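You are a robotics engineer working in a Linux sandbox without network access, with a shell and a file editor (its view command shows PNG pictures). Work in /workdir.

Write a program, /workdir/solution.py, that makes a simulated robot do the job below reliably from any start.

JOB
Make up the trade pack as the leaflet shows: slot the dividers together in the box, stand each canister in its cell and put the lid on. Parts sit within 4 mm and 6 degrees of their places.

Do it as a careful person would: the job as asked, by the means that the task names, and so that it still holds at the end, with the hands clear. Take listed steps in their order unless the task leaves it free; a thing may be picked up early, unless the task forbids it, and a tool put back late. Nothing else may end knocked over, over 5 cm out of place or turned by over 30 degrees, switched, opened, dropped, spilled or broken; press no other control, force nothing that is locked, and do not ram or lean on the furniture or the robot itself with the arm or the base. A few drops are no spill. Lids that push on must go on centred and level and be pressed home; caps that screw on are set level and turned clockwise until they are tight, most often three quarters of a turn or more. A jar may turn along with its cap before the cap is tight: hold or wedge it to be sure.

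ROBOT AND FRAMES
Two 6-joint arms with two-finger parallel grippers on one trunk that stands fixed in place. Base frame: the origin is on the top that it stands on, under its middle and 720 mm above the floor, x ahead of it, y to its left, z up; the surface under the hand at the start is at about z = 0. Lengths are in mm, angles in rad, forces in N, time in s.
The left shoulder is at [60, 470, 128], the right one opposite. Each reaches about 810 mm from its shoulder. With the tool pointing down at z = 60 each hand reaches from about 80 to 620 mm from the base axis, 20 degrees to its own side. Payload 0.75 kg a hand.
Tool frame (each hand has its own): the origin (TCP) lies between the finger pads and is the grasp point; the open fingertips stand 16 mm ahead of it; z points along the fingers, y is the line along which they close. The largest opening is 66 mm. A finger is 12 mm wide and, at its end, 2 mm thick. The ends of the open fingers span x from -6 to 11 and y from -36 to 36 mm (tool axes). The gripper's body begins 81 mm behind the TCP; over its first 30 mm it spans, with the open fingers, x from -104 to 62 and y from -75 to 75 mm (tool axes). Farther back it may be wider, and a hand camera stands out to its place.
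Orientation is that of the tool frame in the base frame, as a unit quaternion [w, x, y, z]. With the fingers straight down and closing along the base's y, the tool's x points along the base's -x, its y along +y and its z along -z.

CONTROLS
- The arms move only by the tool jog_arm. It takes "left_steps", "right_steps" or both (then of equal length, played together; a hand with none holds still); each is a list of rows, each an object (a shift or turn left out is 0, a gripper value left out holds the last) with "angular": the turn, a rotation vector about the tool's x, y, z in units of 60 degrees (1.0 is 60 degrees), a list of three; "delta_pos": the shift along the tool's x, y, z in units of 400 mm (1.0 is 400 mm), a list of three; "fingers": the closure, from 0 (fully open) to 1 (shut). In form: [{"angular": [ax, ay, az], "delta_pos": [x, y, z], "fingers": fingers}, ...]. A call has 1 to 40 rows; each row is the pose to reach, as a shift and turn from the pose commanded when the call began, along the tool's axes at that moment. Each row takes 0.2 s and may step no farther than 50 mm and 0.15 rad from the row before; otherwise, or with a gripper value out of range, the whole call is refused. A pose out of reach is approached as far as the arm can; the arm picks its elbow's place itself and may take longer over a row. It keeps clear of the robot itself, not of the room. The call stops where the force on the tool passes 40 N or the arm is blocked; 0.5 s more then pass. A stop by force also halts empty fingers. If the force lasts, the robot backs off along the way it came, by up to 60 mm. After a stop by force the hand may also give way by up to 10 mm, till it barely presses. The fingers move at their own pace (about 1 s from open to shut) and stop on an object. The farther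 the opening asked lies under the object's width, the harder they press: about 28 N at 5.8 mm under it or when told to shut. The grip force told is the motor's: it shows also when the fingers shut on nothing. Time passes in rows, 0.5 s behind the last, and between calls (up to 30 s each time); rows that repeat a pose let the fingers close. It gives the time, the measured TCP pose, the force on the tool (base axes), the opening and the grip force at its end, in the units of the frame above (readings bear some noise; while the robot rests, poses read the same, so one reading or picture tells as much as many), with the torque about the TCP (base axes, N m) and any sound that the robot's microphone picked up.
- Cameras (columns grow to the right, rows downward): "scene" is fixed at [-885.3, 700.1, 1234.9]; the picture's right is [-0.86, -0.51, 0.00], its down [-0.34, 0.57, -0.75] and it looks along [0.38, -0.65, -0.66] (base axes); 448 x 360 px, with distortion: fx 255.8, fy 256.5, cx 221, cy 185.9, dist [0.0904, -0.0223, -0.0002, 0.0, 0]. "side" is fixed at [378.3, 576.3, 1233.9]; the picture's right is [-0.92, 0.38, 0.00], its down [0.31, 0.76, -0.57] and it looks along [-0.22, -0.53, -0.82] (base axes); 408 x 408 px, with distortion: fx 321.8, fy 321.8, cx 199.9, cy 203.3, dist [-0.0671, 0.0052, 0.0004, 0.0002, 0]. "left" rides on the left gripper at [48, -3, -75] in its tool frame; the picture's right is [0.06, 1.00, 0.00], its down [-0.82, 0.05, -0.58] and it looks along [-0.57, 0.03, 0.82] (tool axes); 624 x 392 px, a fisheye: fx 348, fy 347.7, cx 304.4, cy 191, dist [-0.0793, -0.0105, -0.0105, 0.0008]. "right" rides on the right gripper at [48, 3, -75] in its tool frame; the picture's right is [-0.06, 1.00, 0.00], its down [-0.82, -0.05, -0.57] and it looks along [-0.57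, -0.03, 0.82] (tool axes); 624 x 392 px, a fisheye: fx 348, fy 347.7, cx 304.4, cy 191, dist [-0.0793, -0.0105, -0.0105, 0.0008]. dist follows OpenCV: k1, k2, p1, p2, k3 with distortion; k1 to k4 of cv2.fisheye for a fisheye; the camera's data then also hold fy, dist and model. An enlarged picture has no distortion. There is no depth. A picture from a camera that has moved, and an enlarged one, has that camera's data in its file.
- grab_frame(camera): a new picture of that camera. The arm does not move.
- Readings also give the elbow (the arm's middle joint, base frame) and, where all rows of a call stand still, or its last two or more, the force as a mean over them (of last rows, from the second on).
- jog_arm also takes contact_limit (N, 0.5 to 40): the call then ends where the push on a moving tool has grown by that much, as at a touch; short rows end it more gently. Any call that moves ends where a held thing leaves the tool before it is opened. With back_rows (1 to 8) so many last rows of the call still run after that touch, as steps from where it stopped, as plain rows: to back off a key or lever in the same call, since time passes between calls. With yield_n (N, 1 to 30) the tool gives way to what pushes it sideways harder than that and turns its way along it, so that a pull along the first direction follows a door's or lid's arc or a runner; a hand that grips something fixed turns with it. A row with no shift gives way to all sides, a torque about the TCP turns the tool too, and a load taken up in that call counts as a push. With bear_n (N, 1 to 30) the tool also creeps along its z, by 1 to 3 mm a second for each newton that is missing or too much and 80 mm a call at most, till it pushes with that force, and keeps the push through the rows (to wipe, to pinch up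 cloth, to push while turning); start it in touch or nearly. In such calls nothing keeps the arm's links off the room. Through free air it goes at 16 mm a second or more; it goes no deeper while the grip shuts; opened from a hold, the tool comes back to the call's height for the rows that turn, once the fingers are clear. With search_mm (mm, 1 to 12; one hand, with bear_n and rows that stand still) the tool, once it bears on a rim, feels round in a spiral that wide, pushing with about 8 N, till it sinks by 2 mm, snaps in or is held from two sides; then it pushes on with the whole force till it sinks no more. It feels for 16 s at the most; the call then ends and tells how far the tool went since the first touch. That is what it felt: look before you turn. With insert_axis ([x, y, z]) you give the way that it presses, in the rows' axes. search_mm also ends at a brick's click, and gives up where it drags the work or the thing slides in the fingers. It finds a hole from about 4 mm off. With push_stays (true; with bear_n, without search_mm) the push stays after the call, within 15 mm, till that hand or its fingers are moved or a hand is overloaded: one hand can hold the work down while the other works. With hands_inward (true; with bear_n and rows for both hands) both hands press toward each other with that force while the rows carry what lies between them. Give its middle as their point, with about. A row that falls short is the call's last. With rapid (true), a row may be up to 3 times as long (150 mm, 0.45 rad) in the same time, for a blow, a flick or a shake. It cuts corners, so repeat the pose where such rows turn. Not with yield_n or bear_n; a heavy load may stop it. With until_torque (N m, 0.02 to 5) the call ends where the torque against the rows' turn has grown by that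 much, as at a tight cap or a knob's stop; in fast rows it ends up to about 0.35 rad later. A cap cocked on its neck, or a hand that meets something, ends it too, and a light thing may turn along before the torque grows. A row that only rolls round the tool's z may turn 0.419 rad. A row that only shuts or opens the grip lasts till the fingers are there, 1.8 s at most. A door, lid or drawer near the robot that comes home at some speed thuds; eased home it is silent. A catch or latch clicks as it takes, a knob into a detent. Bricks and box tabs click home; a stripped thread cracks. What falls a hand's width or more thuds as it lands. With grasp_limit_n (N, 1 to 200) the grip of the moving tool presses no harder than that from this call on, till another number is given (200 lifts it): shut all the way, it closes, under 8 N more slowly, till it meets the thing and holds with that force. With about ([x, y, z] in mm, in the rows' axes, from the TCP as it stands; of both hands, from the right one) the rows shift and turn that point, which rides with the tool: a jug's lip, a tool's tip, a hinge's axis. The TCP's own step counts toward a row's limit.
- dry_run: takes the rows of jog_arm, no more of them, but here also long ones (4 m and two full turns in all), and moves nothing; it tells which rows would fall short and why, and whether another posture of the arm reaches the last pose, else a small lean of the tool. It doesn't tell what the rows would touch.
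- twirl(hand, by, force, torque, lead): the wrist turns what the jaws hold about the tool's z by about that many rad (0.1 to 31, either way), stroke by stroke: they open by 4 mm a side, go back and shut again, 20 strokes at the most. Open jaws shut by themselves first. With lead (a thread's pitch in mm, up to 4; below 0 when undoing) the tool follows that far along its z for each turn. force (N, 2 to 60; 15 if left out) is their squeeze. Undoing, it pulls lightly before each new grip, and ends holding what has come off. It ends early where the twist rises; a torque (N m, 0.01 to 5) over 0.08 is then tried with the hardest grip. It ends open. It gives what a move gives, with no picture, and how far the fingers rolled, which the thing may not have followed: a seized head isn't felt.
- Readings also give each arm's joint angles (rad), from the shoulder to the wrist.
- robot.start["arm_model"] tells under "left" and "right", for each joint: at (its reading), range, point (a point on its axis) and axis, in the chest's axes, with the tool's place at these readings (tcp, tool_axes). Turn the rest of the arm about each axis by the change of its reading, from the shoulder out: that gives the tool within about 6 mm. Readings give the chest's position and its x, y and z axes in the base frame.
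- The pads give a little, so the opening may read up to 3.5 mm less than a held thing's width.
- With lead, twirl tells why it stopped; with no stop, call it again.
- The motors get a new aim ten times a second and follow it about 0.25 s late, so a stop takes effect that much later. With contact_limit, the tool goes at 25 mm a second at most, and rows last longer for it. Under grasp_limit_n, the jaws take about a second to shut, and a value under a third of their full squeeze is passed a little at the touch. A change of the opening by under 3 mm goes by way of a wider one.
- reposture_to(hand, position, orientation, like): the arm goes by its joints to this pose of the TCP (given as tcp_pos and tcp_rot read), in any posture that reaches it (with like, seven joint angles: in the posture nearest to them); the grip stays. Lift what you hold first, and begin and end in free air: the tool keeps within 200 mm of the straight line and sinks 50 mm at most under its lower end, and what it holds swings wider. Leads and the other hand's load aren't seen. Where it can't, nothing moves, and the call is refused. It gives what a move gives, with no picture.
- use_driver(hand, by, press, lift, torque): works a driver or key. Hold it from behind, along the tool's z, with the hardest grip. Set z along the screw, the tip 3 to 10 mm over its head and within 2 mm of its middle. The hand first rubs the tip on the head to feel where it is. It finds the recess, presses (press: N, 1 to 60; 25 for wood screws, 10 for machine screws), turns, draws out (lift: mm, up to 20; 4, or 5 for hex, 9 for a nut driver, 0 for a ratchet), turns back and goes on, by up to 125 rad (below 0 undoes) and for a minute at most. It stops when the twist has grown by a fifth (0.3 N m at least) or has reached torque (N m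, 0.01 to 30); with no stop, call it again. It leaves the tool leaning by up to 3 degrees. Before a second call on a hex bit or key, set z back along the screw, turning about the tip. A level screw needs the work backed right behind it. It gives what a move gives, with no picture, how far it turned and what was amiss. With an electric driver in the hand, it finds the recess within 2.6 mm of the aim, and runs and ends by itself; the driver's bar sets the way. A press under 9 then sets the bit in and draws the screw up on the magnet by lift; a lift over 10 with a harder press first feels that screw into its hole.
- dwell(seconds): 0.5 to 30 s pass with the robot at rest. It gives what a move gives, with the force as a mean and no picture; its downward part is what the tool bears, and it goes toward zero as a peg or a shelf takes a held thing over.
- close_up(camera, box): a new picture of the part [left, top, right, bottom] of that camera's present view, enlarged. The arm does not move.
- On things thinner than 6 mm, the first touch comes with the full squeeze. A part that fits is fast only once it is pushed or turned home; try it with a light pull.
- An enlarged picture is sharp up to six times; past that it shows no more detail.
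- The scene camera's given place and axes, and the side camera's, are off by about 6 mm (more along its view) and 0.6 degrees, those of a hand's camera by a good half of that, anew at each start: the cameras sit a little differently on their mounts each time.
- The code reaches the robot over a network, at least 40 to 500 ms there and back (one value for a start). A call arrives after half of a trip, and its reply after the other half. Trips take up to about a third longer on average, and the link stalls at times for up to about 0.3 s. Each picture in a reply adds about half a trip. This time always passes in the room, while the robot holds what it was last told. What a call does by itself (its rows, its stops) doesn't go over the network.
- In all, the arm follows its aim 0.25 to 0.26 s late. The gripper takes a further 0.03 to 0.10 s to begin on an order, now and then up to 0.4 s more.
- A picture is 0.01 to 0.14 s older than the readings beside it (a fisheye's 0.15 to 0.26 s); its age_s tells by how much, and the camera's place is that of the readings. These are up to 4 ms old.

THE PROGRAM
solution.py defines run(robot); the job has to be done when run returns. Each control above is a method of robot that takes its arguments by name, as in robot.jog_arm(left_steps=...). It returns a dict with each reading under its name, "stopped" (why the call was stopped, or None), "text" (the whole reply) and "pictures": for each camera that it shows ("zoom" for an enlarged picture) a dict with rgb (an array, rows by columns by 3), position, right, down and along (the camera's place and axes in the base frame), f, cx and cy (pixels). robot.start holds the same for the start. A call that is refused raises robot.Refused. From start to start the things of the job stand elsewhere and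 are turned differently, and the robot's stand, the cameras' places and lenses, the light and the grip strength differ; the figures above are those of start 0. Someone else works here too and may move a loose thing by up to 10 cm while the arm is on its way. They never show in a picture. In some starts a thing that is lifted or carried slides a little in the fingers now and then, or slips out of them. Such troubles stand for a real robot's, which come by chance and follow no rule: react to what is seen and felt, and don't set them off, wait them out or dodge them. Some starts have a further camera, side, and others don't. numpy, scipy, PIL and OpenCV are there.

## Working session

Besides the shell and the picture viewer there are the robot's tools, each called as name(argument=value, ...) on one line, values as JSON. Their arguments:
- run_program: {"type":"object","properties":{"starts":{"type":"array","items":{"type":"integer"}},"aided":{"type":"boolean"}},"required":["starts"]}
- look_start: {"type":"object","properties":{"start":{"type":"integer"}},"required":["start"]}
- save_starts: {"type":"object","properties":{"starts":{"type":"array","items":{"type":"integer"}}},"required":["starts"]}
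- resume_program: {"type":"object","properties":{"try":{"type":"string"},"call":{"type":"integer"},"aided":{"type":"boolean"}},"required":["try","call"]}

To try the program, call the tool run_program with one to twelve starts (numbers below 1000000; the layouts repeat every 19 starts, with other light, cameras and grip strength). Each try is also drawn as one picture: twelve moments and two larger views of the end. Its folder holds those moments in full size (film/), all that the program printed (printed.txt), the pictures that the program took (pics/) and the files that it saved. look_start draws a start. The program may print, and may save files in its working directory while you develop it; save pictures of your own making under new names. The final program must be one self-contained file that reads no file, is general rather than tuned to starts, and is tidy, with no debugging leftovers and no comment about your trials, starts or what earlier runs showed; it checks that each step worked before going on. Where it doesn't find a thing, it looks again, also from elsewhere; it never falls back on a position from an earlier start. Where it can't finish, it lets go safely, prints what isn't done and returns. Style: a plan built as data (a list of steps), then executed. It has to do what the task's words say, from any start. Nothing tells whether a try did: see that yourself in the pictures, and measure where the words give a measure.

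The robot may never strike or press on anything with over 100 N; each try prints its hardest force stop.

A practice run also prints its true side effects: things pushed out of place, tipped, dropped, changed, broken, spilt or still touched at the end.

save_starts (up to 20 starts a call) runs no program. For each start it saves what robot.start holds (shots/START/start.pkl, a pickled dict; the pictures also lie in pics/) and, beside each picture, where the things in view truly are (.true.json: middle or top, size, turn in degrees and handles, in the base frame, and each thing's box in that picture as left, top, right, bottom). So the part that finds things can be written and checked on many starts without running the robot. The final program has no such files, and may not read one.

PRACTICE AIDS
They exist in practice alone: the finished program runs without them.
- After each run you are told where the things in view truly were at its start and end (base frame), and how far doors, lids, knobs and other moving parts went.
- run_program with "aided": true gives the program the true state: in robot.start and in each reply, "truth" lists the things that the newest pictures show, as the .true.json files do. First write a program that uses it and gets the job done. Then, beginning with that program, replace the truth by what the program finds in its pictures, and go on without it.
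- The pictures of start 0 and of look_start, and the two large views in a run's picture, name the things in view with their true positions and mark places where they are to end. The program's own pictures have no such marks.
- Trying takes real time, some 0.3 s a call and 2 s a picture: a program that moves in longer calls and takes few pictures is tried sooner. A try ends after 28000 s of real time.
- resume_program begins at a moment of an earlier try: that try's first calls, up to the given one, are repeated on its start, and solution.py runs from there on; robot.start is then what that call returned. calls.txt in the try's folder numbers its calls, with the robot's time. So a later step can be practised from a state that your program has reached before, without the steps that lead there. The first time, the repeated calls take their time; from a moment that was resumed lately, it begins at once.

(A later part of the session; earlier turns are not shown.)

run_program(starts=[17,18,8,16,3,10,11,12,13,15,20,21], aided=true)

```text
start 17: the program ran to its end; ended at 603 s after 332 calls; force stops 0; side effects: none; picture: runs/013_start17/film.png
truly, at the start (base frame, mm): trade box middle [178.0, 106.0, 29.0], turned 140.0 degrees; long divider middle [417.0, 250.0, 40.0], turned -90.0 degrees; short divider middle [372.0, 250.0, 40.0], turned -90.0 degrees; short divider middle [327.0, 250.0, 40.0], turned -90.0 degrees; red canister middle [304.0, -231.0, 47.0], turned 99.0 degrees; red canister middle [351.0, -33.0, 47.0], turned -176.0 degrees; yellow canister middle [139.0, -18.0, 47.0], turned 3.0 degrees; yellow canister middle [57.0, -238.0, 47.0], turned -141.0 degrees; blue canister middle [381.0, 32.0, 47.0], turned -88.0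 degrees; blue canister middle [253.0, -307.0, 47.0], turned 175.0 degrees; trade box lid middle [429.0, -181.0, 42.0], turned 11.0 degrees; divider rack middle [372.0, 250.0, 12.0], turned -90.0 degrees; leaflet middle [568.0, 198.0, 133.0], turned -93.0 degrees
truly, at the end (base frame, mm): trade box middle [230.0, -1.0, 29.0], turned 121.0 degrees; long divider middle [230.0, -1.0, 38.0], turned -59.0 degrees; short divider middle [219.0, 18.0, 38.0], turned -149.0 degrees; short divider middle [242.0, -20.0, 38.0], turned -150.0 degrees; red canister middle [188.0, 28.0, 51.0], turned 127.0 degrees; red canister middle [274.0, -28.0, 51.0], turned -160.0 degrees; yellow canister middle [251.0, 11.0, 51.0], turned 31.0 degrees; yellow canister middle [210.0, -12.0, 51.0], turned -153.0 degrees; blue canister middle [227.0, 50.0, 51.0], turned -132.0 degrees; blue canister middle [236.0, -50.0, 51.0], turned -155.0 degrees; trade box lid middle [231.0, -1.0, 85.0], turned 120.0 degrees; divider rack middle [374.0, 250.0, 12.0], turned -90.0 degrees; leaflet middle [568.0, 198.0, 133.0], turned -93.0 degrees
The trade pack is made up.
real 1099 s cpu 117 s

start 18: the program ran to its end; ended at 531 s after 305 calls; force stops 0; side effects: none; picture: runs/013_start18/film.png
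truly, at the start (base frame, mm): trade box middle [278.0, -9.0, 29.0], turned 19.0 degrees; long divider middle [368.0, 234.0, 40.0], turned -116.0 degrees; short divider middle [328.0, 254.0, 40.0], turned -116.0 degrees; short divider middle [288.0, 274.0, 40.0], turned -116.0 degrees; red canister middle [421.0, -53.0, 47.0], turned 42.0 degrees; red canister middle [467.0, -317.0, 47.0], turned -143.0 degrees; yellow canister middle [288.0, 106.0, 47.0], turned 18.0 degrees; yellow canister middle [406.0, 65.0, 47.0], turned 98.0 degrees; blue canister middle [123.0, -210.0, 47.0], turned 121.0 degrees; blue canister middle [339.0, -322.0, 47.0], turned -114.0 degrees; trade box lid middle [429.0, -186.0, 42.0], turned 103.0 degrees; divider rack middle [328.0, 254.0, 12.0], turned -116.0 degrees; leaflet middle [642.0, 107.0, 133.0], turned -90.0 degrees
truly, at the end (base frame, mm): trade box middle [281.0, -10.0, 29.0], turned 19.0 degrees; long divider middle [282.0, -10.0, 38.0], turned 19.0 degrees; short divider middle [303.0, -2.0, 38.0], turned -70.0 degrees; short divider middle [261.0, -17.0, 38.0], turned -71.0 degrees; red canister middle [316.0, 27.0, 51.0], turned 62.0 degrees; red canister middle [247.0, -45.0, 51.0], turned -94.0 degrees; yellow canister middle [274.0, 11.0, 51.0], turned 57.0 degrees; yellow canister middle [288.0, -32.0, 51.0], turned 120.0 degrees; blue canister middle [231.0, -2.0, 51.0], turned 110.0 degrees; blue canister middle [332.0, -16.0, 51.0], turned -80.0 degrees; trade box lid middle [281.0, -10.0, 85.0], turned 19.0 degrees; divider rack middle [329.0, 253.0, 12.0], turned -116.0 degrees
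The trade pack is made up.
real 985 s cpu 117 s

start 8: the program ran to its end; ended at 652 s after 378 calls; force stops 0; side effects: none; picture: runs/013_start8/film.png
truly, at the start (base frame, mm): trade box middle [251.0, 120.0, 29.0], turned 2.0 degrees; long divider middle [298.0, 310.0, 40.0], turned -96.0 degrees; short divider middle [253.0, 315.0, 40.0], turned -96.0 degrees; short divider middle [208.0, 319.0, 40.0], turned -96.0 degrees; red canister middle [264.0, -125.0, 47.0], turned 57.0 degrees; red canister middle [125.0, -9.0, 47.0], turned 55.0 degrees; yellow canister middle [380.0, -171.0, 47.0], turned -118.0 degrees; yellow canister middle [343.0, -76.0, 47.0], turned 102.0 degrees; blue canister middle [411.0, -243.0, 47.0], turned -142.0 degrees; blue canister middle [251.0, -3.0, 47.0], turned 63.0 degrees; trade box lid middle [90.0, -241.0, 42.0], turned -97.0 degrees; leaflet middle [531.0, 104.0, 133.0], turned -105.0 degrees; divider rack middle [253.0, 315.0, 12.0], turned -96.0 degrees
truly, at the end (base frame, mm): trade box middle [244.0, -3.0, 29.0], turned -19.0 degrees; long divider middle [244.0, -4.0, 38.0], turned -19.0 degrees; short divider middle [266.0, -11.0, 38.0], turned -109.0 degrees; short divider middle [223.0, 4.0, 38.0], turned -109.0 degrees; red canister middle [195.0, -10.0, 51.0], turned 124.0 degrees; red canister middle [295.0, 2.0, 51.0], turned -39.0 degrees; yellow canister middle [238.0, -25.0, 51.0], turned -165.0 degrees; yellow canister middle [253.0, 16.0, 51.0], turned 165.0 degrees; blue canister middle [279.0, -39.0, 51.0], turned -143.0 degrees; blue canister middle [208.0, 32.0, 51.0], turned 126.0 degrees; trade box lid middle [244.0, -4.0, 85.0], turned 160.0 degrees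; divider rack middle [255.0, 314.0, 12.0], turned -96.0 degrees
The trade pack is made up.
real 1216 s cpu 134 s

start 16: the program ran to its end; ended at 718 s after 329 calls; force stops 0; side effects: none; picture: runs/013_start16/film.png
truly, at the start (base frame, mm): trade box middle [316.0, 31.0, 29.0], turned 31.0 degrees; long divider middle [471.0, 271.0, 40.0], turned -92.0 degrees; short divider middle [426.0, 272.0, 40.0], turned -92.0 degrees; short divider middle [381.0, 274.0, 40.0], turned -92.0 degrees; red canister middle [479.0, 69.0, 47.0], turned -94.0 degrees; red canister middle [319.0, -238.0, 47.0], turned -156.0 degrees; yellow canister middle [311.0, -170.0, 47.0], turned -65.0 degrees; yellow canister middle [245.0, -248.0, 47.0], turned -75.0 degrees; blue canister middle [231.0, -93.0, 47.0], turned 68.0 degrees; blue canister middle [328.0, -389.0, 47.0], turned -89.0 degrees; trade box lid middle [495.0, -316.0, 42.0], turned 66.0 degrees; divider rack middle [426.0, 272.0, 12.0], turned -92.0 degrees; leaflet middle [650.0, 95.0, 133.0], turned -90.0 degrees
truly, at the end (base frame, mm): trade box middle [207.0, 1.0, 29.0], turned -148.0 degrees; long divider middle [208.0, 1.0, 38.0], turned -148.0 degrees; short divider middle [188.0, -10.0, 38.0], turned -59.0 degrees; short divider middle [227.0, 13.0, 38.0], turned -59.0 degrees; red canister middle [184.0, -42.0, 51.0], turned -155.0 degrees; red canister middle [235.0, 45.0, 51.0], turned -124.0 degrees; yellow canister middle [197.0, 21.0, 51.0], turned -46.0 degrees; yellow canister middle [221.0, -19.0, 51.0], turned -46.0 degrees; blue canister middle [160.0, -3.0, 51.0], turned 130.0 degrees; blue canister middle [258.0, 5.0, 51.0], turned -27.0 degrees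; trade box lid middle [207.0, 0.0, 85.0], turned 31.0 degrees; divider rack middle [427.0, 272.0, 12.0], turned -92.0 degrees
The trade pack is made up.
real 1163 s cpu 103 s

start 3: the program ran to its end; ended at 538 s after 313 calls; force stops 0; side effects: none; picture: runs/013_start3/film.png
truly, at the start (base frame, mm): trade box middle [212.0, -27.0, 29.0], turned 94.0 degrees; long divider middle [244.0, 201.0, 40.0], turned -66.0 degrees; short divider middle [203.0, 182.0, 40.0], turned -66.0 degrees; short divider middle [162.0, 164.0, 40.0], turned -66.0 degrees; red canister middle [322.0, -23.0, 47.0], turned -70.0 degrees; red canister middle [85.0, -326.0, 47.0], turned -58.0 degrees; yellow canister middle [257.0, -221.0, 47.0], turned -22.0 degrees; yellow canister middle [321.0, -114.0, 47.0], turned -67.0 degrees; blue canister middle [226.0, -319.0, 47.0], turned -173.0 degrees; blue canister middle [180.0, -201.0, 47.0], turned -81.0 degrees; trade box lid middle [399.0, -344.0, 42.0], turned 108.0 degrees; divider rack middle [203.0, 182.0, 12.0], turned -66.0 degrees
truly, at the end (base frame, mm): trade box middle [216.0, -27.0, 29.0], turned 95.0 degrees; long divider middle [216.0, -27.0, 38.0], turned -86.0 degrees; short divider middle [218.0, -49.0, 38.0], turned 5.0 degrees; short divider middle [214.0, -4.0, 38.0], turned 5.0 degrees; red canister middle [190.0, 17.0, 51.0], turned -81.0 degrees; red canister middle [241.0, -69.0, 51.0], turned -97.0 degrees; yellow canister middle [237.0, -24.0, 51.0], turned -30.0 degrees; yellow canister middle [193.0, -28.0, 51.0], turned -75.0 degrees; blue canister middle [235.0, 20.0, 51.0], turned -168.0 degrees; blue canister middle [197.0, -73.0, 51.0], turned -93.0 degrees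; trade box lid middle [215.0, -26.0, 85.0], turned 95.0 degrees; divider rack middle [204.0, 182.0, 12.0], turned -66.0 degrees
The trade pack is made up.
real 1028 s cpu 115 s

start 10: the program ran to its end; ended at 745 s after 331 calls; force stops 0; side effects: none; picture: runs/013_start10/film.png
truly, at the start (base frame, mm): trade box middle [292.0, -18.0, 29.0], turned 27.0 degrees; long divider middle [265.0, 178.0, 40.0], turned -102.0 degrees; short divider middle [221.0, 187.0, 40.0], turned -102.0 degrees; short divider middle [176.0, 196.0, 40.0], turned -102.0 degrees; red canister middle [225.0, -294.0, 47.0], turned 152.0 degrees; red canister middle [130.0, -275.0, 47.0], turned 108.0 degrees; yellow canister middle [152.0, -123.0, 47.0], turned -129.0 degrees; yellow canister middle [168.0, 47.0, 47.0], turned 104.0 degrees; blue canister middle [177.0, -392.0, 47.0], turned -140.0 degrees; blue canister middle [292.0, -179.0, 47.0], turned -30.0 degrees; trade box lid middle [434.0, -325.0, 42.0], turned -123.0 degrees; divider rack middle [221.0, 187.0, 12.0], turned -102.0 degrees; leaflet middle [494.0, 60.0, 133.0], turned -90.0 degrees
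truly, at the end (base frame, mm): trade box middle [298.0, -19.0, 29.0], turned 27.0 degrees; long divider middle [298.0, -19.0, 38.0], turned -153.0 degrees; short divider middle [318.0, -9.0, 38.0], turned -63.0 degrees; short divider middle [278.0, -29.0, 38.0], turned -63.0 degrees; red canister middle [329.0, 21.0, 51.0], turned 179.0 degrees; red canister middle [269.0, -60.0, 51.0], turned 105.0 degrees; yellow canister middle [309.0, -39.0, 51.0], turned -130.0 degrees; yellow canister middle [287.0, 1.0, 51.0], turned 69.0 degrees; blue canister middle [348.0, -19.0, 51.0], turned -9.0 degrees; blue canister middle [247.0, -20.0, 51.0], turned -3.0 degrees; trade box lid middle [297.0, -20.0, 85.0], turned -153.0 degrees; divider rack middle [221.0, 187.0, 12.0], turned -102.0 degrees
The trade pack is made up.
real 1248 s cpu 129 s

start 11: the program ran to its end; ended at 609 s after 335 calls; force stops 0; side effects: none; picture: runs/013_start11/film.png
truly, at the start (base frame, mm): trade box middle [288.0, 110.0, 29.0], turned 171.0 degrees; long divider middle [372.0, 325.0, 40.0], turned -87.0 degrees; short divider middle [327.0, 322.0, 40.0], turned -87.0 degrees; short divider middle [283.0, 320.0, 40.0], turned -87.0 degrees; red canister middle [151.0, -175.0, 47.0], turned -13.0 degrees; red canister middle [133.0, -25.0, 47.0], turned -85.0 degrees; yellow canister middle [226.0, -125.0, 47.0], turned 65.0 degrees; yellow canister middle [245.0, -208.0, 47.0], turned -151.0 degrees; blue canister middle [164.0, 192.0, 47.0], turned 3.0 degrees; blue canister middle [131.0, -331.0, 47.0], turned 110.0 degrees; trade box lid middle [511.0, -182.0, 42.0], turned -171.0 degrees; divider rack middle [327.0, 322.0, 12.0], turned -87.0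 degrees; leaflet middle [529.0, 161.0, 133.0], turned -95.0 degrees
truly, at the end (base frame, mm): trade box middle [256.0, 2.0, 29.0], turned 171.0 degrees; long divider middle [256.0, 1.0, 38.0], turned -9.0 degrees; short divider middle [234.0, 5.0, 38.0], turned -99.0 degrees; short divider middle [278.0, -2.0, 38.0], turned -99.0 degrees; red canister middle [208.0, -14.0, 51.0], turned 37.0 degrees; red canister middle [305.0, 16.0, 51.0], turned -95.0 degrees; yellow canister middle [261.0, 25.0, 51.0], turned 42.0 degrees; yellow canister middle [253.0, -20.0, 51.0], turned -163.0 degrees; blue canister middle [215.0, 31.0, 51.0], turned 23.0 degrees; blue canister middle [298.0, -27.0, 51.0], turned 83.0 degrees; trade box lid middle [256.0, 1.0, 85.0], turned -9.0 degrees; divider rack middle [329.0, 322.0, 12.0], turned -87.0 degrees; leaflet middle [529.0, 161.0, 133.0], turned -95.0 degrees
The trade pack is made up.
real 1110 s cpu 114 s

start 12: the program ran to its end; ended at 546 s after 323 calls; force stops 0; side effects: none; picture: runs/013_start12/film.png
truly, at the start (base frame, mm): trade box middle [264.0, 18.0, 29.0], turned 164.0 degrees; long divider middle [407.0, 213.0, 40.0], turned -94.0 degrees; short divider middle [362.0, 217.0, 40.0], turned -94.0 degrees; short divider middle [317.0, 220.0, 40.0], turned -94.0 degrees; red canister middle [336.0, -135.0, 47.0], turned 29.0 degrees; red canister middle [281.0, -322.0, 47.0], turned 110.0 degrees; yellow canister middle [406.0, -167.0, 47.0], turned 22.0 degrees; yellow canister middle [418.0, -65.0, 47.0], turned 172.0 degrees; blue canister middle [108.0, -148.0, 47.0], turned 6.0 degrees; blue canister middle [393.0, -318.0, 47.0], turned 34.0 degrees; trade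 box lid middle [549.0, -273.0, 42.0], turned 43.0 degrees; divider rack middle [362.0, 217.0, 12.0], turned -94.0 degrees; leaflet middle [644.0, 60.0, 133.0], turned -90.0 degrees
truly, at the end (base frame, mm): trade box middle [266.0, 19.0, 29.0], turned 164.0 degrees; long divider middle [266.0, 19.0, 38.0], turned -16.0 degrees; short divider middle [245.0, 25.0, 38.0], turned -106.0 degrees; short divider middle [287.0, 13.0, 38.0], turned -106.0 degrees; red canister middle [315.0, 29.0, 51.0], turned 16.0 degrees; red canister middle [217.0, 8.0, 51.0], turned -160.0 degrees; yellow canister middle [261.0, -2.0, 51.0], turned 24.0 degrees; yellow canister middle [272.0, 42.0, 51.0], turned 154.0 degrees; blue canister middle [229.0, 52.0, 51.0], turned -40.0 degrees; blue canister middle [304.0, -16.0, 51.0], turned 35.0 degrees; trade box lid middle [266.0, 20.0, 85.0], turned -16.0 degrees; divider rack middle [363.0, 217.0, 12.0], turned -95.0 degrees
The trade pack is made up.
real 1026 s cpu 119 s

start 13: the program ran to its end; ended at 620 s after 362 calls; force stops 0; side effects: none; picture: runs/013_start13/film.png
truly, at the start (base frame, mm): trade box middle [379.0, 114.0, 29.0], turned 12.0 degrees; long divider middle [240.0, 200.0, 40.0], turned -102.0 degrees; short divider middle [196.0, 210.0, 40.0], turned -102.0 degrees; short divider middle [152.0, 219.0, 40.0], turned -102.0 degrees; red canister middle [321.0, -304.0, 47.0], turned -29.0 degrees; red canister middle [78.0, -266.0, 47.0], turned -176.0 degrees; yellow canister middle [103.0, -98.0, 47.0], turned -165.0 degrees; yellow canister middle [147.0, 35.0, 47.0], turned 178.0 degrees; blue canister middle [370.0, -13.0, 47.0], turned 88.0 degrees; blue canister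 middle [254.0, 54.0, 47.0], turned 38.0 degrees; trade box lid middle [335.0, -161.0, 42.0], turned -101.0 degrees; divider rack middle [196.0, 210.0, 12.0], turned -102.0 degrees; leaflet middle [581.0, 155.0, 133.0], turned -91.0 degrees
truly, at the end (base frame, mm): trade box middle [252.0, 1.0, 29.0], turned -8.0 degrees; long divider middle [252.0, 1.0, 38.0], turned -9.0 degrees; short divider middle [274.0, -2.0, 38.0], turned -98.0 degrees; short divider middle [230.0, 5.0, 38.0], turned -98.0 degrees; red canister middle [299.0, 15.0, 51.0], turned -22.0 degrees; red canister middle [204.0, -14.0, 51.0], turned -139.0 degrees; yellow canister middle [248.0, -21.0, 51.0], turned -174.0 degrees; yellow canister middle [256.0, 24.0, 51.0], turned -161.0 degrees; blue canister middle [293.0, -28.0, 51.0], turned 94.0 degrees; blue canister middle [212.0, 30.0, 51.0], turned 16.0 degrees; trade box lid middle [251.0, 1.0, 85.0], turned 172.0 degrees; divider rack middle [199.0, 209.0, 12.0], turned -102.0 degrees
The trade pack is made up.
real 1156 s cpu 133 s

start 15: the program ran to its end; ended at 642 s after 340 calls; force stops 0; side effects: none; picture: runs/013_start15/film.png
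truly, at the start (base frame, mm): trade box middle [213.0, 73.0, 29.0], turned 21.0 degrees; long divider middle [257.0, 326.0, 40.0], turned -62.0 degrees; short divider middle [217.0, 305.0, 40.0], turned -62.0 degrees; short divider middle [177.0, 283.0, 40.0], turned -62.0 degrees; red canister middle [75.0, -190.0, 47.0], turned -62.0 degrees; red canister middle [337.0, 12.0, 47.0], turned -141.0 degrees; yellow canister middle [411.0, -109.0, 47.0], turned -117.0 degrees; yellow canister middle [251.0, -48.0, 47.0], turned 82.0 degrees; blue canister middle [406.0, 83.0, 47.0], turned -38.0 degrees; blue canister middle [325.0, -111.0, 47.0], turned 106.0 degrees; trade box lid middle [547.0, -188.0, 42.0], turned 165.0 degrees; leaflet middle [568.0, 185.0, 133.0], turned -96.0 degrees; divider rack middle [217.0, 305.0, 12.0], turned -62.0 degrees
truly, at the end (base frame, mm): trade box middle [167.0, 19.0, 29.0], turned -158.0 degrees; long divider middle [167.0, 19.0, 38.0], turned -158.0 degrees; short divider middle [188.0, 27.0, 38.0], turned -68.0 degrees; short divider middle [146.0, 10.0, 38.0], turned -68.0 degrees; red canister middle [200.0, 58.0, 51.0], turned -84.0 degrees; red canister middle [135.0, -19.0, 51.0], turned 166.0 degrees; yellow canister middle [159.0, 41.0, 51.0], turned -98.0 degrees; yellow canister middle [177.0, -2.0, 51.0], turned 91.0 degrees; blue canister middle [119.0, 23.0, 51.0], turned -108.0 degrees; blue canister middle [219.0, 15.0, 51.0], turned 126.0 degrees; trade box lid middle [167.0, 18.0, 85.0], turned 22.0 degrees; divider rack middle [217.0, 305.0, 12.0], turned -62.0 degrees; leaflet middle [568.0, 185.0, 133.0], turned -96.0 degrees
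The trade pack is made up.
real 1155 s cpu 115 s

start 20: the program ran to its end; ended at 747 s after 354 calls; force stops 0; side effects: none; picture: runs/013_start20/film.png
truly, at the start (base frame, mm): trade box middle [436.0, -72.0, 29.0], turned 91.0 degrees; long divider middle [405.0, 186.0, 40.0], turned -94.0 degrees; short divider middle [360.0, 189.0, 40.0], turned -94.0 degrees; short divider middle [315.0, 192.0, 40.0], turned -94.0 degrees; red canister middle [213.0, -49.0, 47.0], turned 105.0 degrees; red canister middle [331.0, -282.0, 47.0], turned 104.0 degrees; yellow canister middle [278.0, -101.0, 47.0], turned -122.0 degrees; yellow canister middle [326.0, 16.0, 47.0], turned 19.0 degrees; blue canister middle [444.0, -411.0, 47.0], turned -27.0 degrees; blue canister middle [180.0, -358.0, 47.0], turned -128.0 degrees; trade box lid middle [592.0, -210.0, 42.0], turned 103.0 degrees; divider rack middle [360.0, 189.0, 12.0], turned -94.0 degrees; leaflet middle [623.0, 153.0, 133.0], turned -87.0 degrees
truly, at the end (base frame, mm): trade box middle [171.0, 34.0, 29.0], turned 52.0 degrees; long divider middle [170.0, 34.0, 38.0], turned -128.0 degrees; short divider middle [157.0, 16.0, 38.0], turned -38.0 degrees; short divider middle [184.0, 52.0, 38.0], turned -38.0 degrees; red canister middle [180.0, 84.0, 51.0], turned -171.0 degrees; red canister middle [162.0, -16.0, 51.0], turned 172.0 degrees; yellow canister middle [188.0, 21.0, 51.0], turned -175.0 degrees; yellow canister middle [153.0, 47.0, 51.0], turned -1.0 degrees; blue canister middle [215.0, 56.0, 51.0], turned 57.0 degrees; blue canister middle [125.0, 13.0, 51.0], turned -74.0 degrees; trade box lid middle [171.0, 34.0, 85.0], turned 52.0 degrees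; divider rack middle [361.0, 189.0, 12.0], turned -94.0 degrees
The trade pack is made up.
real 1328 s cpu 147 s

start 21: the program ran to its end; ended at 760 s after 352 calls; force stops 0; side effects: none; picture: runs/013_start21/film.png
truly, at the start (base frame, mm): trade box middle [249.0, -75.0, 29.0], turned -79.0 degrees; long divider middle [346.0, 132.0, 40.0], turned -101.0 degrees; short divider middle [302.0, 140.0, 40.0], turned -101.0 degrees; short divider middle [258.0, 148.0, 40.0], turned -101.0 degrees; red canister middle [67.0, -208.0, 47.0], turned -83.0 degrees; red canister middle [40.0, -306.0, 47.0], turned -110.0 degrees; yellow canister middle [355.0, -234.0, 47.0], turned 120.0 degrees; yellow canister middle [-28.0, -347.0, 47.0], turned -124.0 degrees; blue canister middle [176.0, -246.0, 47.0], turned 144.0 degrees; blue canister middle [518.0, -277.0, 47.0], turned 156.0 degrees; trade box lid middle [268.0, -452.0, 42.0], turned 96.0 degrees; divider rack middle [302.0, 140.0, 12.0], turned -101.0 degrees
truly, at the end (base frame, mm): trade box middle [180.0, -22.0, 29.0], turned -78.0 degrees; long divider middle [180.0, -22.0, 38.0], turned -77.0 degrees; short divider middle [185.0, -44.0, 38.0], turned -168.0 degrees; short divider middle [175.0, 0.0, 38.0], turned 12.0 degrees; red canister middle [148.0, 17.0, 51.0], turned -114.0 degrees; red canister middle [213.0, -60.0, 51.0], turned -158.0 degrees; yellow canister middle [159.0, -28.0, 51.0], turned 132.0 degrees; yellow canister middle [202.0, -17.0, 51.0], turned 172.0 degrees; blue canister middle [168.0, -70.0, 51.0], turned 141.0 degrees; blue canister middle [192.0, 27.0, 51.0], turned 94.0 degrees; trade box lid middle [180.0, -22.0, 85.0],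 turned -78.0 degrees; divider rack middle [302.0, 140.0, 12.0], turned -101.0 degrees
The trade pack is made up.
real 1286 s cpu 127 s
```

```bash
cd /workdir && ls runs/013_start21 | grep -v "^o[0-9]" ; grep -h "" runs/013_start21/printed.txt | head; grep -n "!!\|gone\|TROUBLE" runs/013_*/notes.txt | cut -c1-260 | head -50; grep -c RETRIED runs/013_*/notes.txt | tr '\n' ' '; cat an12.py
```

```text
calls.txt
data.pkl
film
film.png
log.pkl
notes.txt
pics
printed.txt
solution.py
The trade pack is made up.
real 1286 s cpu 127 s
runs/013_start10/notes.txt:1 runs/013_start11/notes.txt:4 runs/013_start12/notes.txt:1 runs/013_start13/notes.txt:1 runs/013_start15/notes.txt:1 runs/013_start16/notes.txt:0 runs/013_start17/notes.txt:0 runs/013_start18/notes.txt:1 runs/013_start20/notes.txt:2 runs/013_start21/notes.txt:1 runs/013_start3/notes.txt:3 runs/013_start8/notes.txt:0 # measured vs true miss
from dev import *
import collections
E=collections.defaultdict(list)
for run in sorted(glob.glob(f'runs/{sys.argv[1]}*')):
    L=pickle.load(open(run+'/log.pkl','rb'))
    for d in pickle.load(open(run+'/data.pkl','rb')):
        if d[1]!='measure': continue
        c,_,name,pp,bp,seat,side=d;T=[t for k in (c,c-1) for t in L[k][2].get('truth') or []]
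        mid=(0,0,47 if 'can' in name else 34 if 'div' in name else 42)
        tb=[t for t in T if t['name']=='trade box'];tp=[t for t in T if t['name'].endswith(name)]
        if not tb or not tp: continue
        tp=min(tp,key=lambda t:norm(t['centre']-apply(pp,mid)));B=flat(*tb[0]['centre'][:2],tb[0]['foot_top_z'][0],yaw_of(bp)+wrap(tb[0]['yaw']*DEG-yaw_of(bp),np.pi))
        true=apply(inv(B@seat),tp['centre'])-mid;est=apply(inv(bp@seat)@pp,mid)-mid;E[name].append(est-true)
        if norm(est-true)>2 or (run[-1],c) in (('7',167),('5',204)): print(run,c,name,'true',true,'est',est,tp['foot_top_z'])
for n,e in E.items(): print(n,len(e),np.mean(e,0),np.std(e,0),abs(np.array(e)).max(0))
```

```bash
cd /workdir && export OMP_NUM_THREADS=1 OPENBLAS_NUM_THREADS=1; python3 an12.py 013 | cut -c1-170 | tail -32; grep -h RETRIED runs/013_*/notes.txt | cut -c1-190; tail -3 runs/013_start21/calls.txt | cut -c1-300; du -sh runs; df -h /workdir | tail -1
```

```text
runs/013_start10 137 yellow canister true [ -0.09   0.15 113.  ] est [  0.38   2.48 113.85] [117.0, 212.0]
runs/013_start10 140 yellow canister true [-2.33 -2.68 70.  ] est [-2.01 -0.52 70.61] [74.0, 168.0]
runs/013_start11 219 red canister true [1.41 1.75 0.  ] est [ 1.49 -0.5  -0.25] [4.0, 98.0]
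runs/013_start11 291 blue canister true [ -1.11  -0.26 113.  ] est [ -0.67   0.87 114.64] [117.0, 212.0]
runs/013_start12 129 yellow canister true [-2.16  0.59 71.  ] est [-0.95 -0.05 73.13] [75.0, 170.0]
runs/013_start12 216 red canister true [ -2.77  -3.31 112.  ] est [ -1.6   -1.92 113.78] [116.0, 211.0]
runs/013_start15 275 blue canister true [ 0.41 -0.99 76.  ] est [ 0.63  0.66 77.45] [80.0, 174.0]
runs/013_start16 175 yellow canister true [ -0.18   1.54 111.  ] est [ -0.69   3.22 113.32] [115.0, 210.0]
runs/013_start16 178 yellow canister true [ 0.79 -2.34 69.  ] est [ 0.25 -1.05 70.52] [73.0, 168.0]
runs/013_start16 235 red canister true [ 0.98  3.2  76.  ] est [ 0.88  0.58 75.79] [79.0, 174.0]
runs/013_start17 229 red canister true [  0.93   0.98 110.  ] est [  0.28   2.68 111.83] [114.0, 208.0]
runs/013_start17 232 red canister true [-0.53 -1.45 69.  ] est [-0.71 -0.02 70.44] [73.0, 167.0]
runs/013_start17 255 blue canister true [ -2.7   -1.83 105.  ] est [ -2.19  -3.78 105.97] [109.0, 203.0]
runs/013_start17 258 blue canister true [ -0.51   1.8  107.  ] est [ -0.06  -0.23 107.74] [111.0, 205.0]
runs/013_start17 261 blue canister true [-2.21  0.35 73.  ] est [-1.49 -1.39 73.92] [77.0, 171.0]
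runs/013_start17 287 blue canister true [  0.7    1.23 107.  ] est [  0.37   2.13 109.39] [111.0, 205.0]
runs/013_start18 158 yellow canister true [-0.34  0.03 48.  ] est [-0.03  1.3  49.83] [52.0, 146.0]
runs/013_start20 245 red canister true [-1.01 -0.81  0.  ] est [-0.05 -2.68 -0.06] [4.0, 98.0]
runs/013_start20 284 blue canister true [ -2.83  -2.44 112.  ] est [ -2.14  -1.32 113.61] [116.0, 210.0]
runs/013_start20 302 blue canister true [0.51 0.17 0.  ] est [-1.63  0.65 -0.06] [4.0, 98.0]
runs/013_start20 336 lid true [ 1.4  -0.17 69.3 ] est [-0.26 -1.56 68.84] [112.0, 197.0]
runs/013_start21 232 red canister true [  1.69   1.37 105.  ] est [  1.89   2.48 106.79] [109.0, 204.0]
runs/013_start21 262 blue canister true [ -1.2    0.89 105.  ] est [ -0.71   2.79 106.79] [109.0, 203.0]
runs/013_start8 182 yellow canister true [ -0.01  -1.89 106.  ] est [  0.27   0.19 106.41] [109.0, 204.0]
long divider 69 [0.09 0.09 0.26] [0.43 0.58 0.31] [0.98 1.43 1.04]
short divider 157 [-0.    0.04  0.28] [0.52 0.57 0.41] [1.67 1.46 1.39]
yellow canister 134 [0.09 0.05 0.19] [0.44 0.79 0.74] [1.21 2.33 2.32]
red canister 145 [ 0.05 -0.15  0.27] [0.5  0.79 0.64] [1.17 2.61 1.83]
blue canister 148 [ 0.17 -0.02  0.49] [0.54 0.74 0.65] [2.14 2.03 2.39]
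lid 63 [-0.03  0.06  0.57] [0.61 0.62 0.45] [1.66 1.5  1.36]
[239] locate box 0.90/0.87/319/0.63 [ 0.5  0.8 -0. ] red canister 0.81/0.77/123/0.95 [-3.7  0.  -0.7] tools [0.2 0.2 0.3] [ 0.4 -0.  -0.9] RETRIED [0.87 0.64]
[40] locate box 0.71/0.68/82/1.00 [ 4.1 -0.1 -1.1] tools [0. 0. 0.] RETRIED [0.58]
[189] locate box 0.91/0.87/367/0.59 [-0.   0.6 -0. ] yellow canister 0.86/0.83/94/0.89 [-0.8 -0.7 -0.7] tools [-0.   0.1  0. ] [ 0.2  0.1 -0.3] RETRIED [0.89 0.66]
[274] locate box 0.94/0.92/360/0.49 [-0.1 -0.8  0. ] blue canister 0.80/0.76/116/0.94 [-3.  -0.5 -0.3] tools [ 0.1 -0.1  0.2] [0.2 0.  0.2] RETRIED [0.91 0.67]
[304] locate box 0.87/0.83/290/0.52 [ 0.2  0.6 -0. ] blue canister 0.80/0.78/114/0.71 [-0.3  0.7 -0.1] tools [-0.1  0.1  0.2] [-0.2  0.5 -0.3] RETRIED [0.82 0.66]
[314] locate box 0.73/0.68/182/0.93 [0.8 0.5 0. ] lid 0.97/0.96/320/0.77 [ 0.1  0.  -0. ] tools [-0.1  0.1  0.3] [-0.3  0.2  0.6] RETRIED [0.53 0.95]
[213] locate box 0.95/0.92/378/0.64 [0.2 0.5 0. ] yellow canister 0.87/0.81/82/0.92 [-1.5  0.2 -0.6] tools [0.3 0.3 0.4] [ 0.5 -0.1 -0.1] RETRIED [0.93 0.6 ]
[156] locate box 0.89/0.85/404/0.62 [-0.4 -1.  -0. ] yellow canister 0.76/0.70/132/0.89 [ 1.1  1.5 -0.5] tools [ 0.5 -0.1 -0.2] [ 0.2 -1.  -0.1] RETRIED [0.85 0.59]
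[213] locate box 0.90/0.86/369/0.65 [-0.   0.6  0. ] red canister 0.81/0.77/130/0.94 [-2.6  0.  -0.3] tools [-0.1  0.   0.1] [ 0.   0.3 -0. ] RETRIED [0.88 0.67]
[155] locate box 0.92/0.88/339/0.61 [-0.5 -0.7  0. ] yellow canister 0.80/0.79/145/0.93 [-0.8 -0.5 -0.1] tools [0.  0.  0.6] [-0.1  0.3  0.5] RETRIED [0.89 0.64]
[302] locate box 0.81/0.74/306/0.58 [0.7 0.4 0. ] blue canister 0.72/0.61/61/0.81 [-8.8  0.2  0.1] tools [ 0.2 -0.1  0.2] [ 0.  -0.4  0.6] RETRIED [0.77 0.57]
[158] locate box 0.86/0.80/401/0.59 [ 1. -0.  0.] yellow canister 0.82/0.77/125/0.96 [-0.8  0.2 -0.3] tools [ 0.  -0.1 -0. ] [-0.2 -0.1  0.1] RETRIED [0.81 0.62]
[198] locate box 0.91/0.88/316/0.70 [0.6 0.3 0. ] red canister 0.71/0.66/272/0.95 [ 0.1 -0.  -0.3] tools [-0.1  0.1  0.6] [0.1 0.5 0.2] RETRIED [0.83 0.66]
[229] locate box 0.84/0.78/316/0.68 [ 0.4 -0.3  0. ] red canister 0.83/0.79/95/0.98 [-0.  -0.2 -0.5] tools [0.2 0.1 0.1] [ 0.3 -0.3 -0.1] RETRIED [0.81 0.68]
[255] locate box 0.80/0.76/349/0.64 [1.  0.5 0. ] blue canister 0.82/0.76/122/0.92 [-1.4  0.4  0.2] tools [0.  0.2 0.8] [0.4 0.6 0.6] RETRIED [0.77 0.66]
350 748.9 s grab_frame
351 754.7 s jog_arm
352 759.6 s jog_arm
3.8G	runs
/dev/vda        252G  5.3G   76G   7% /
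```

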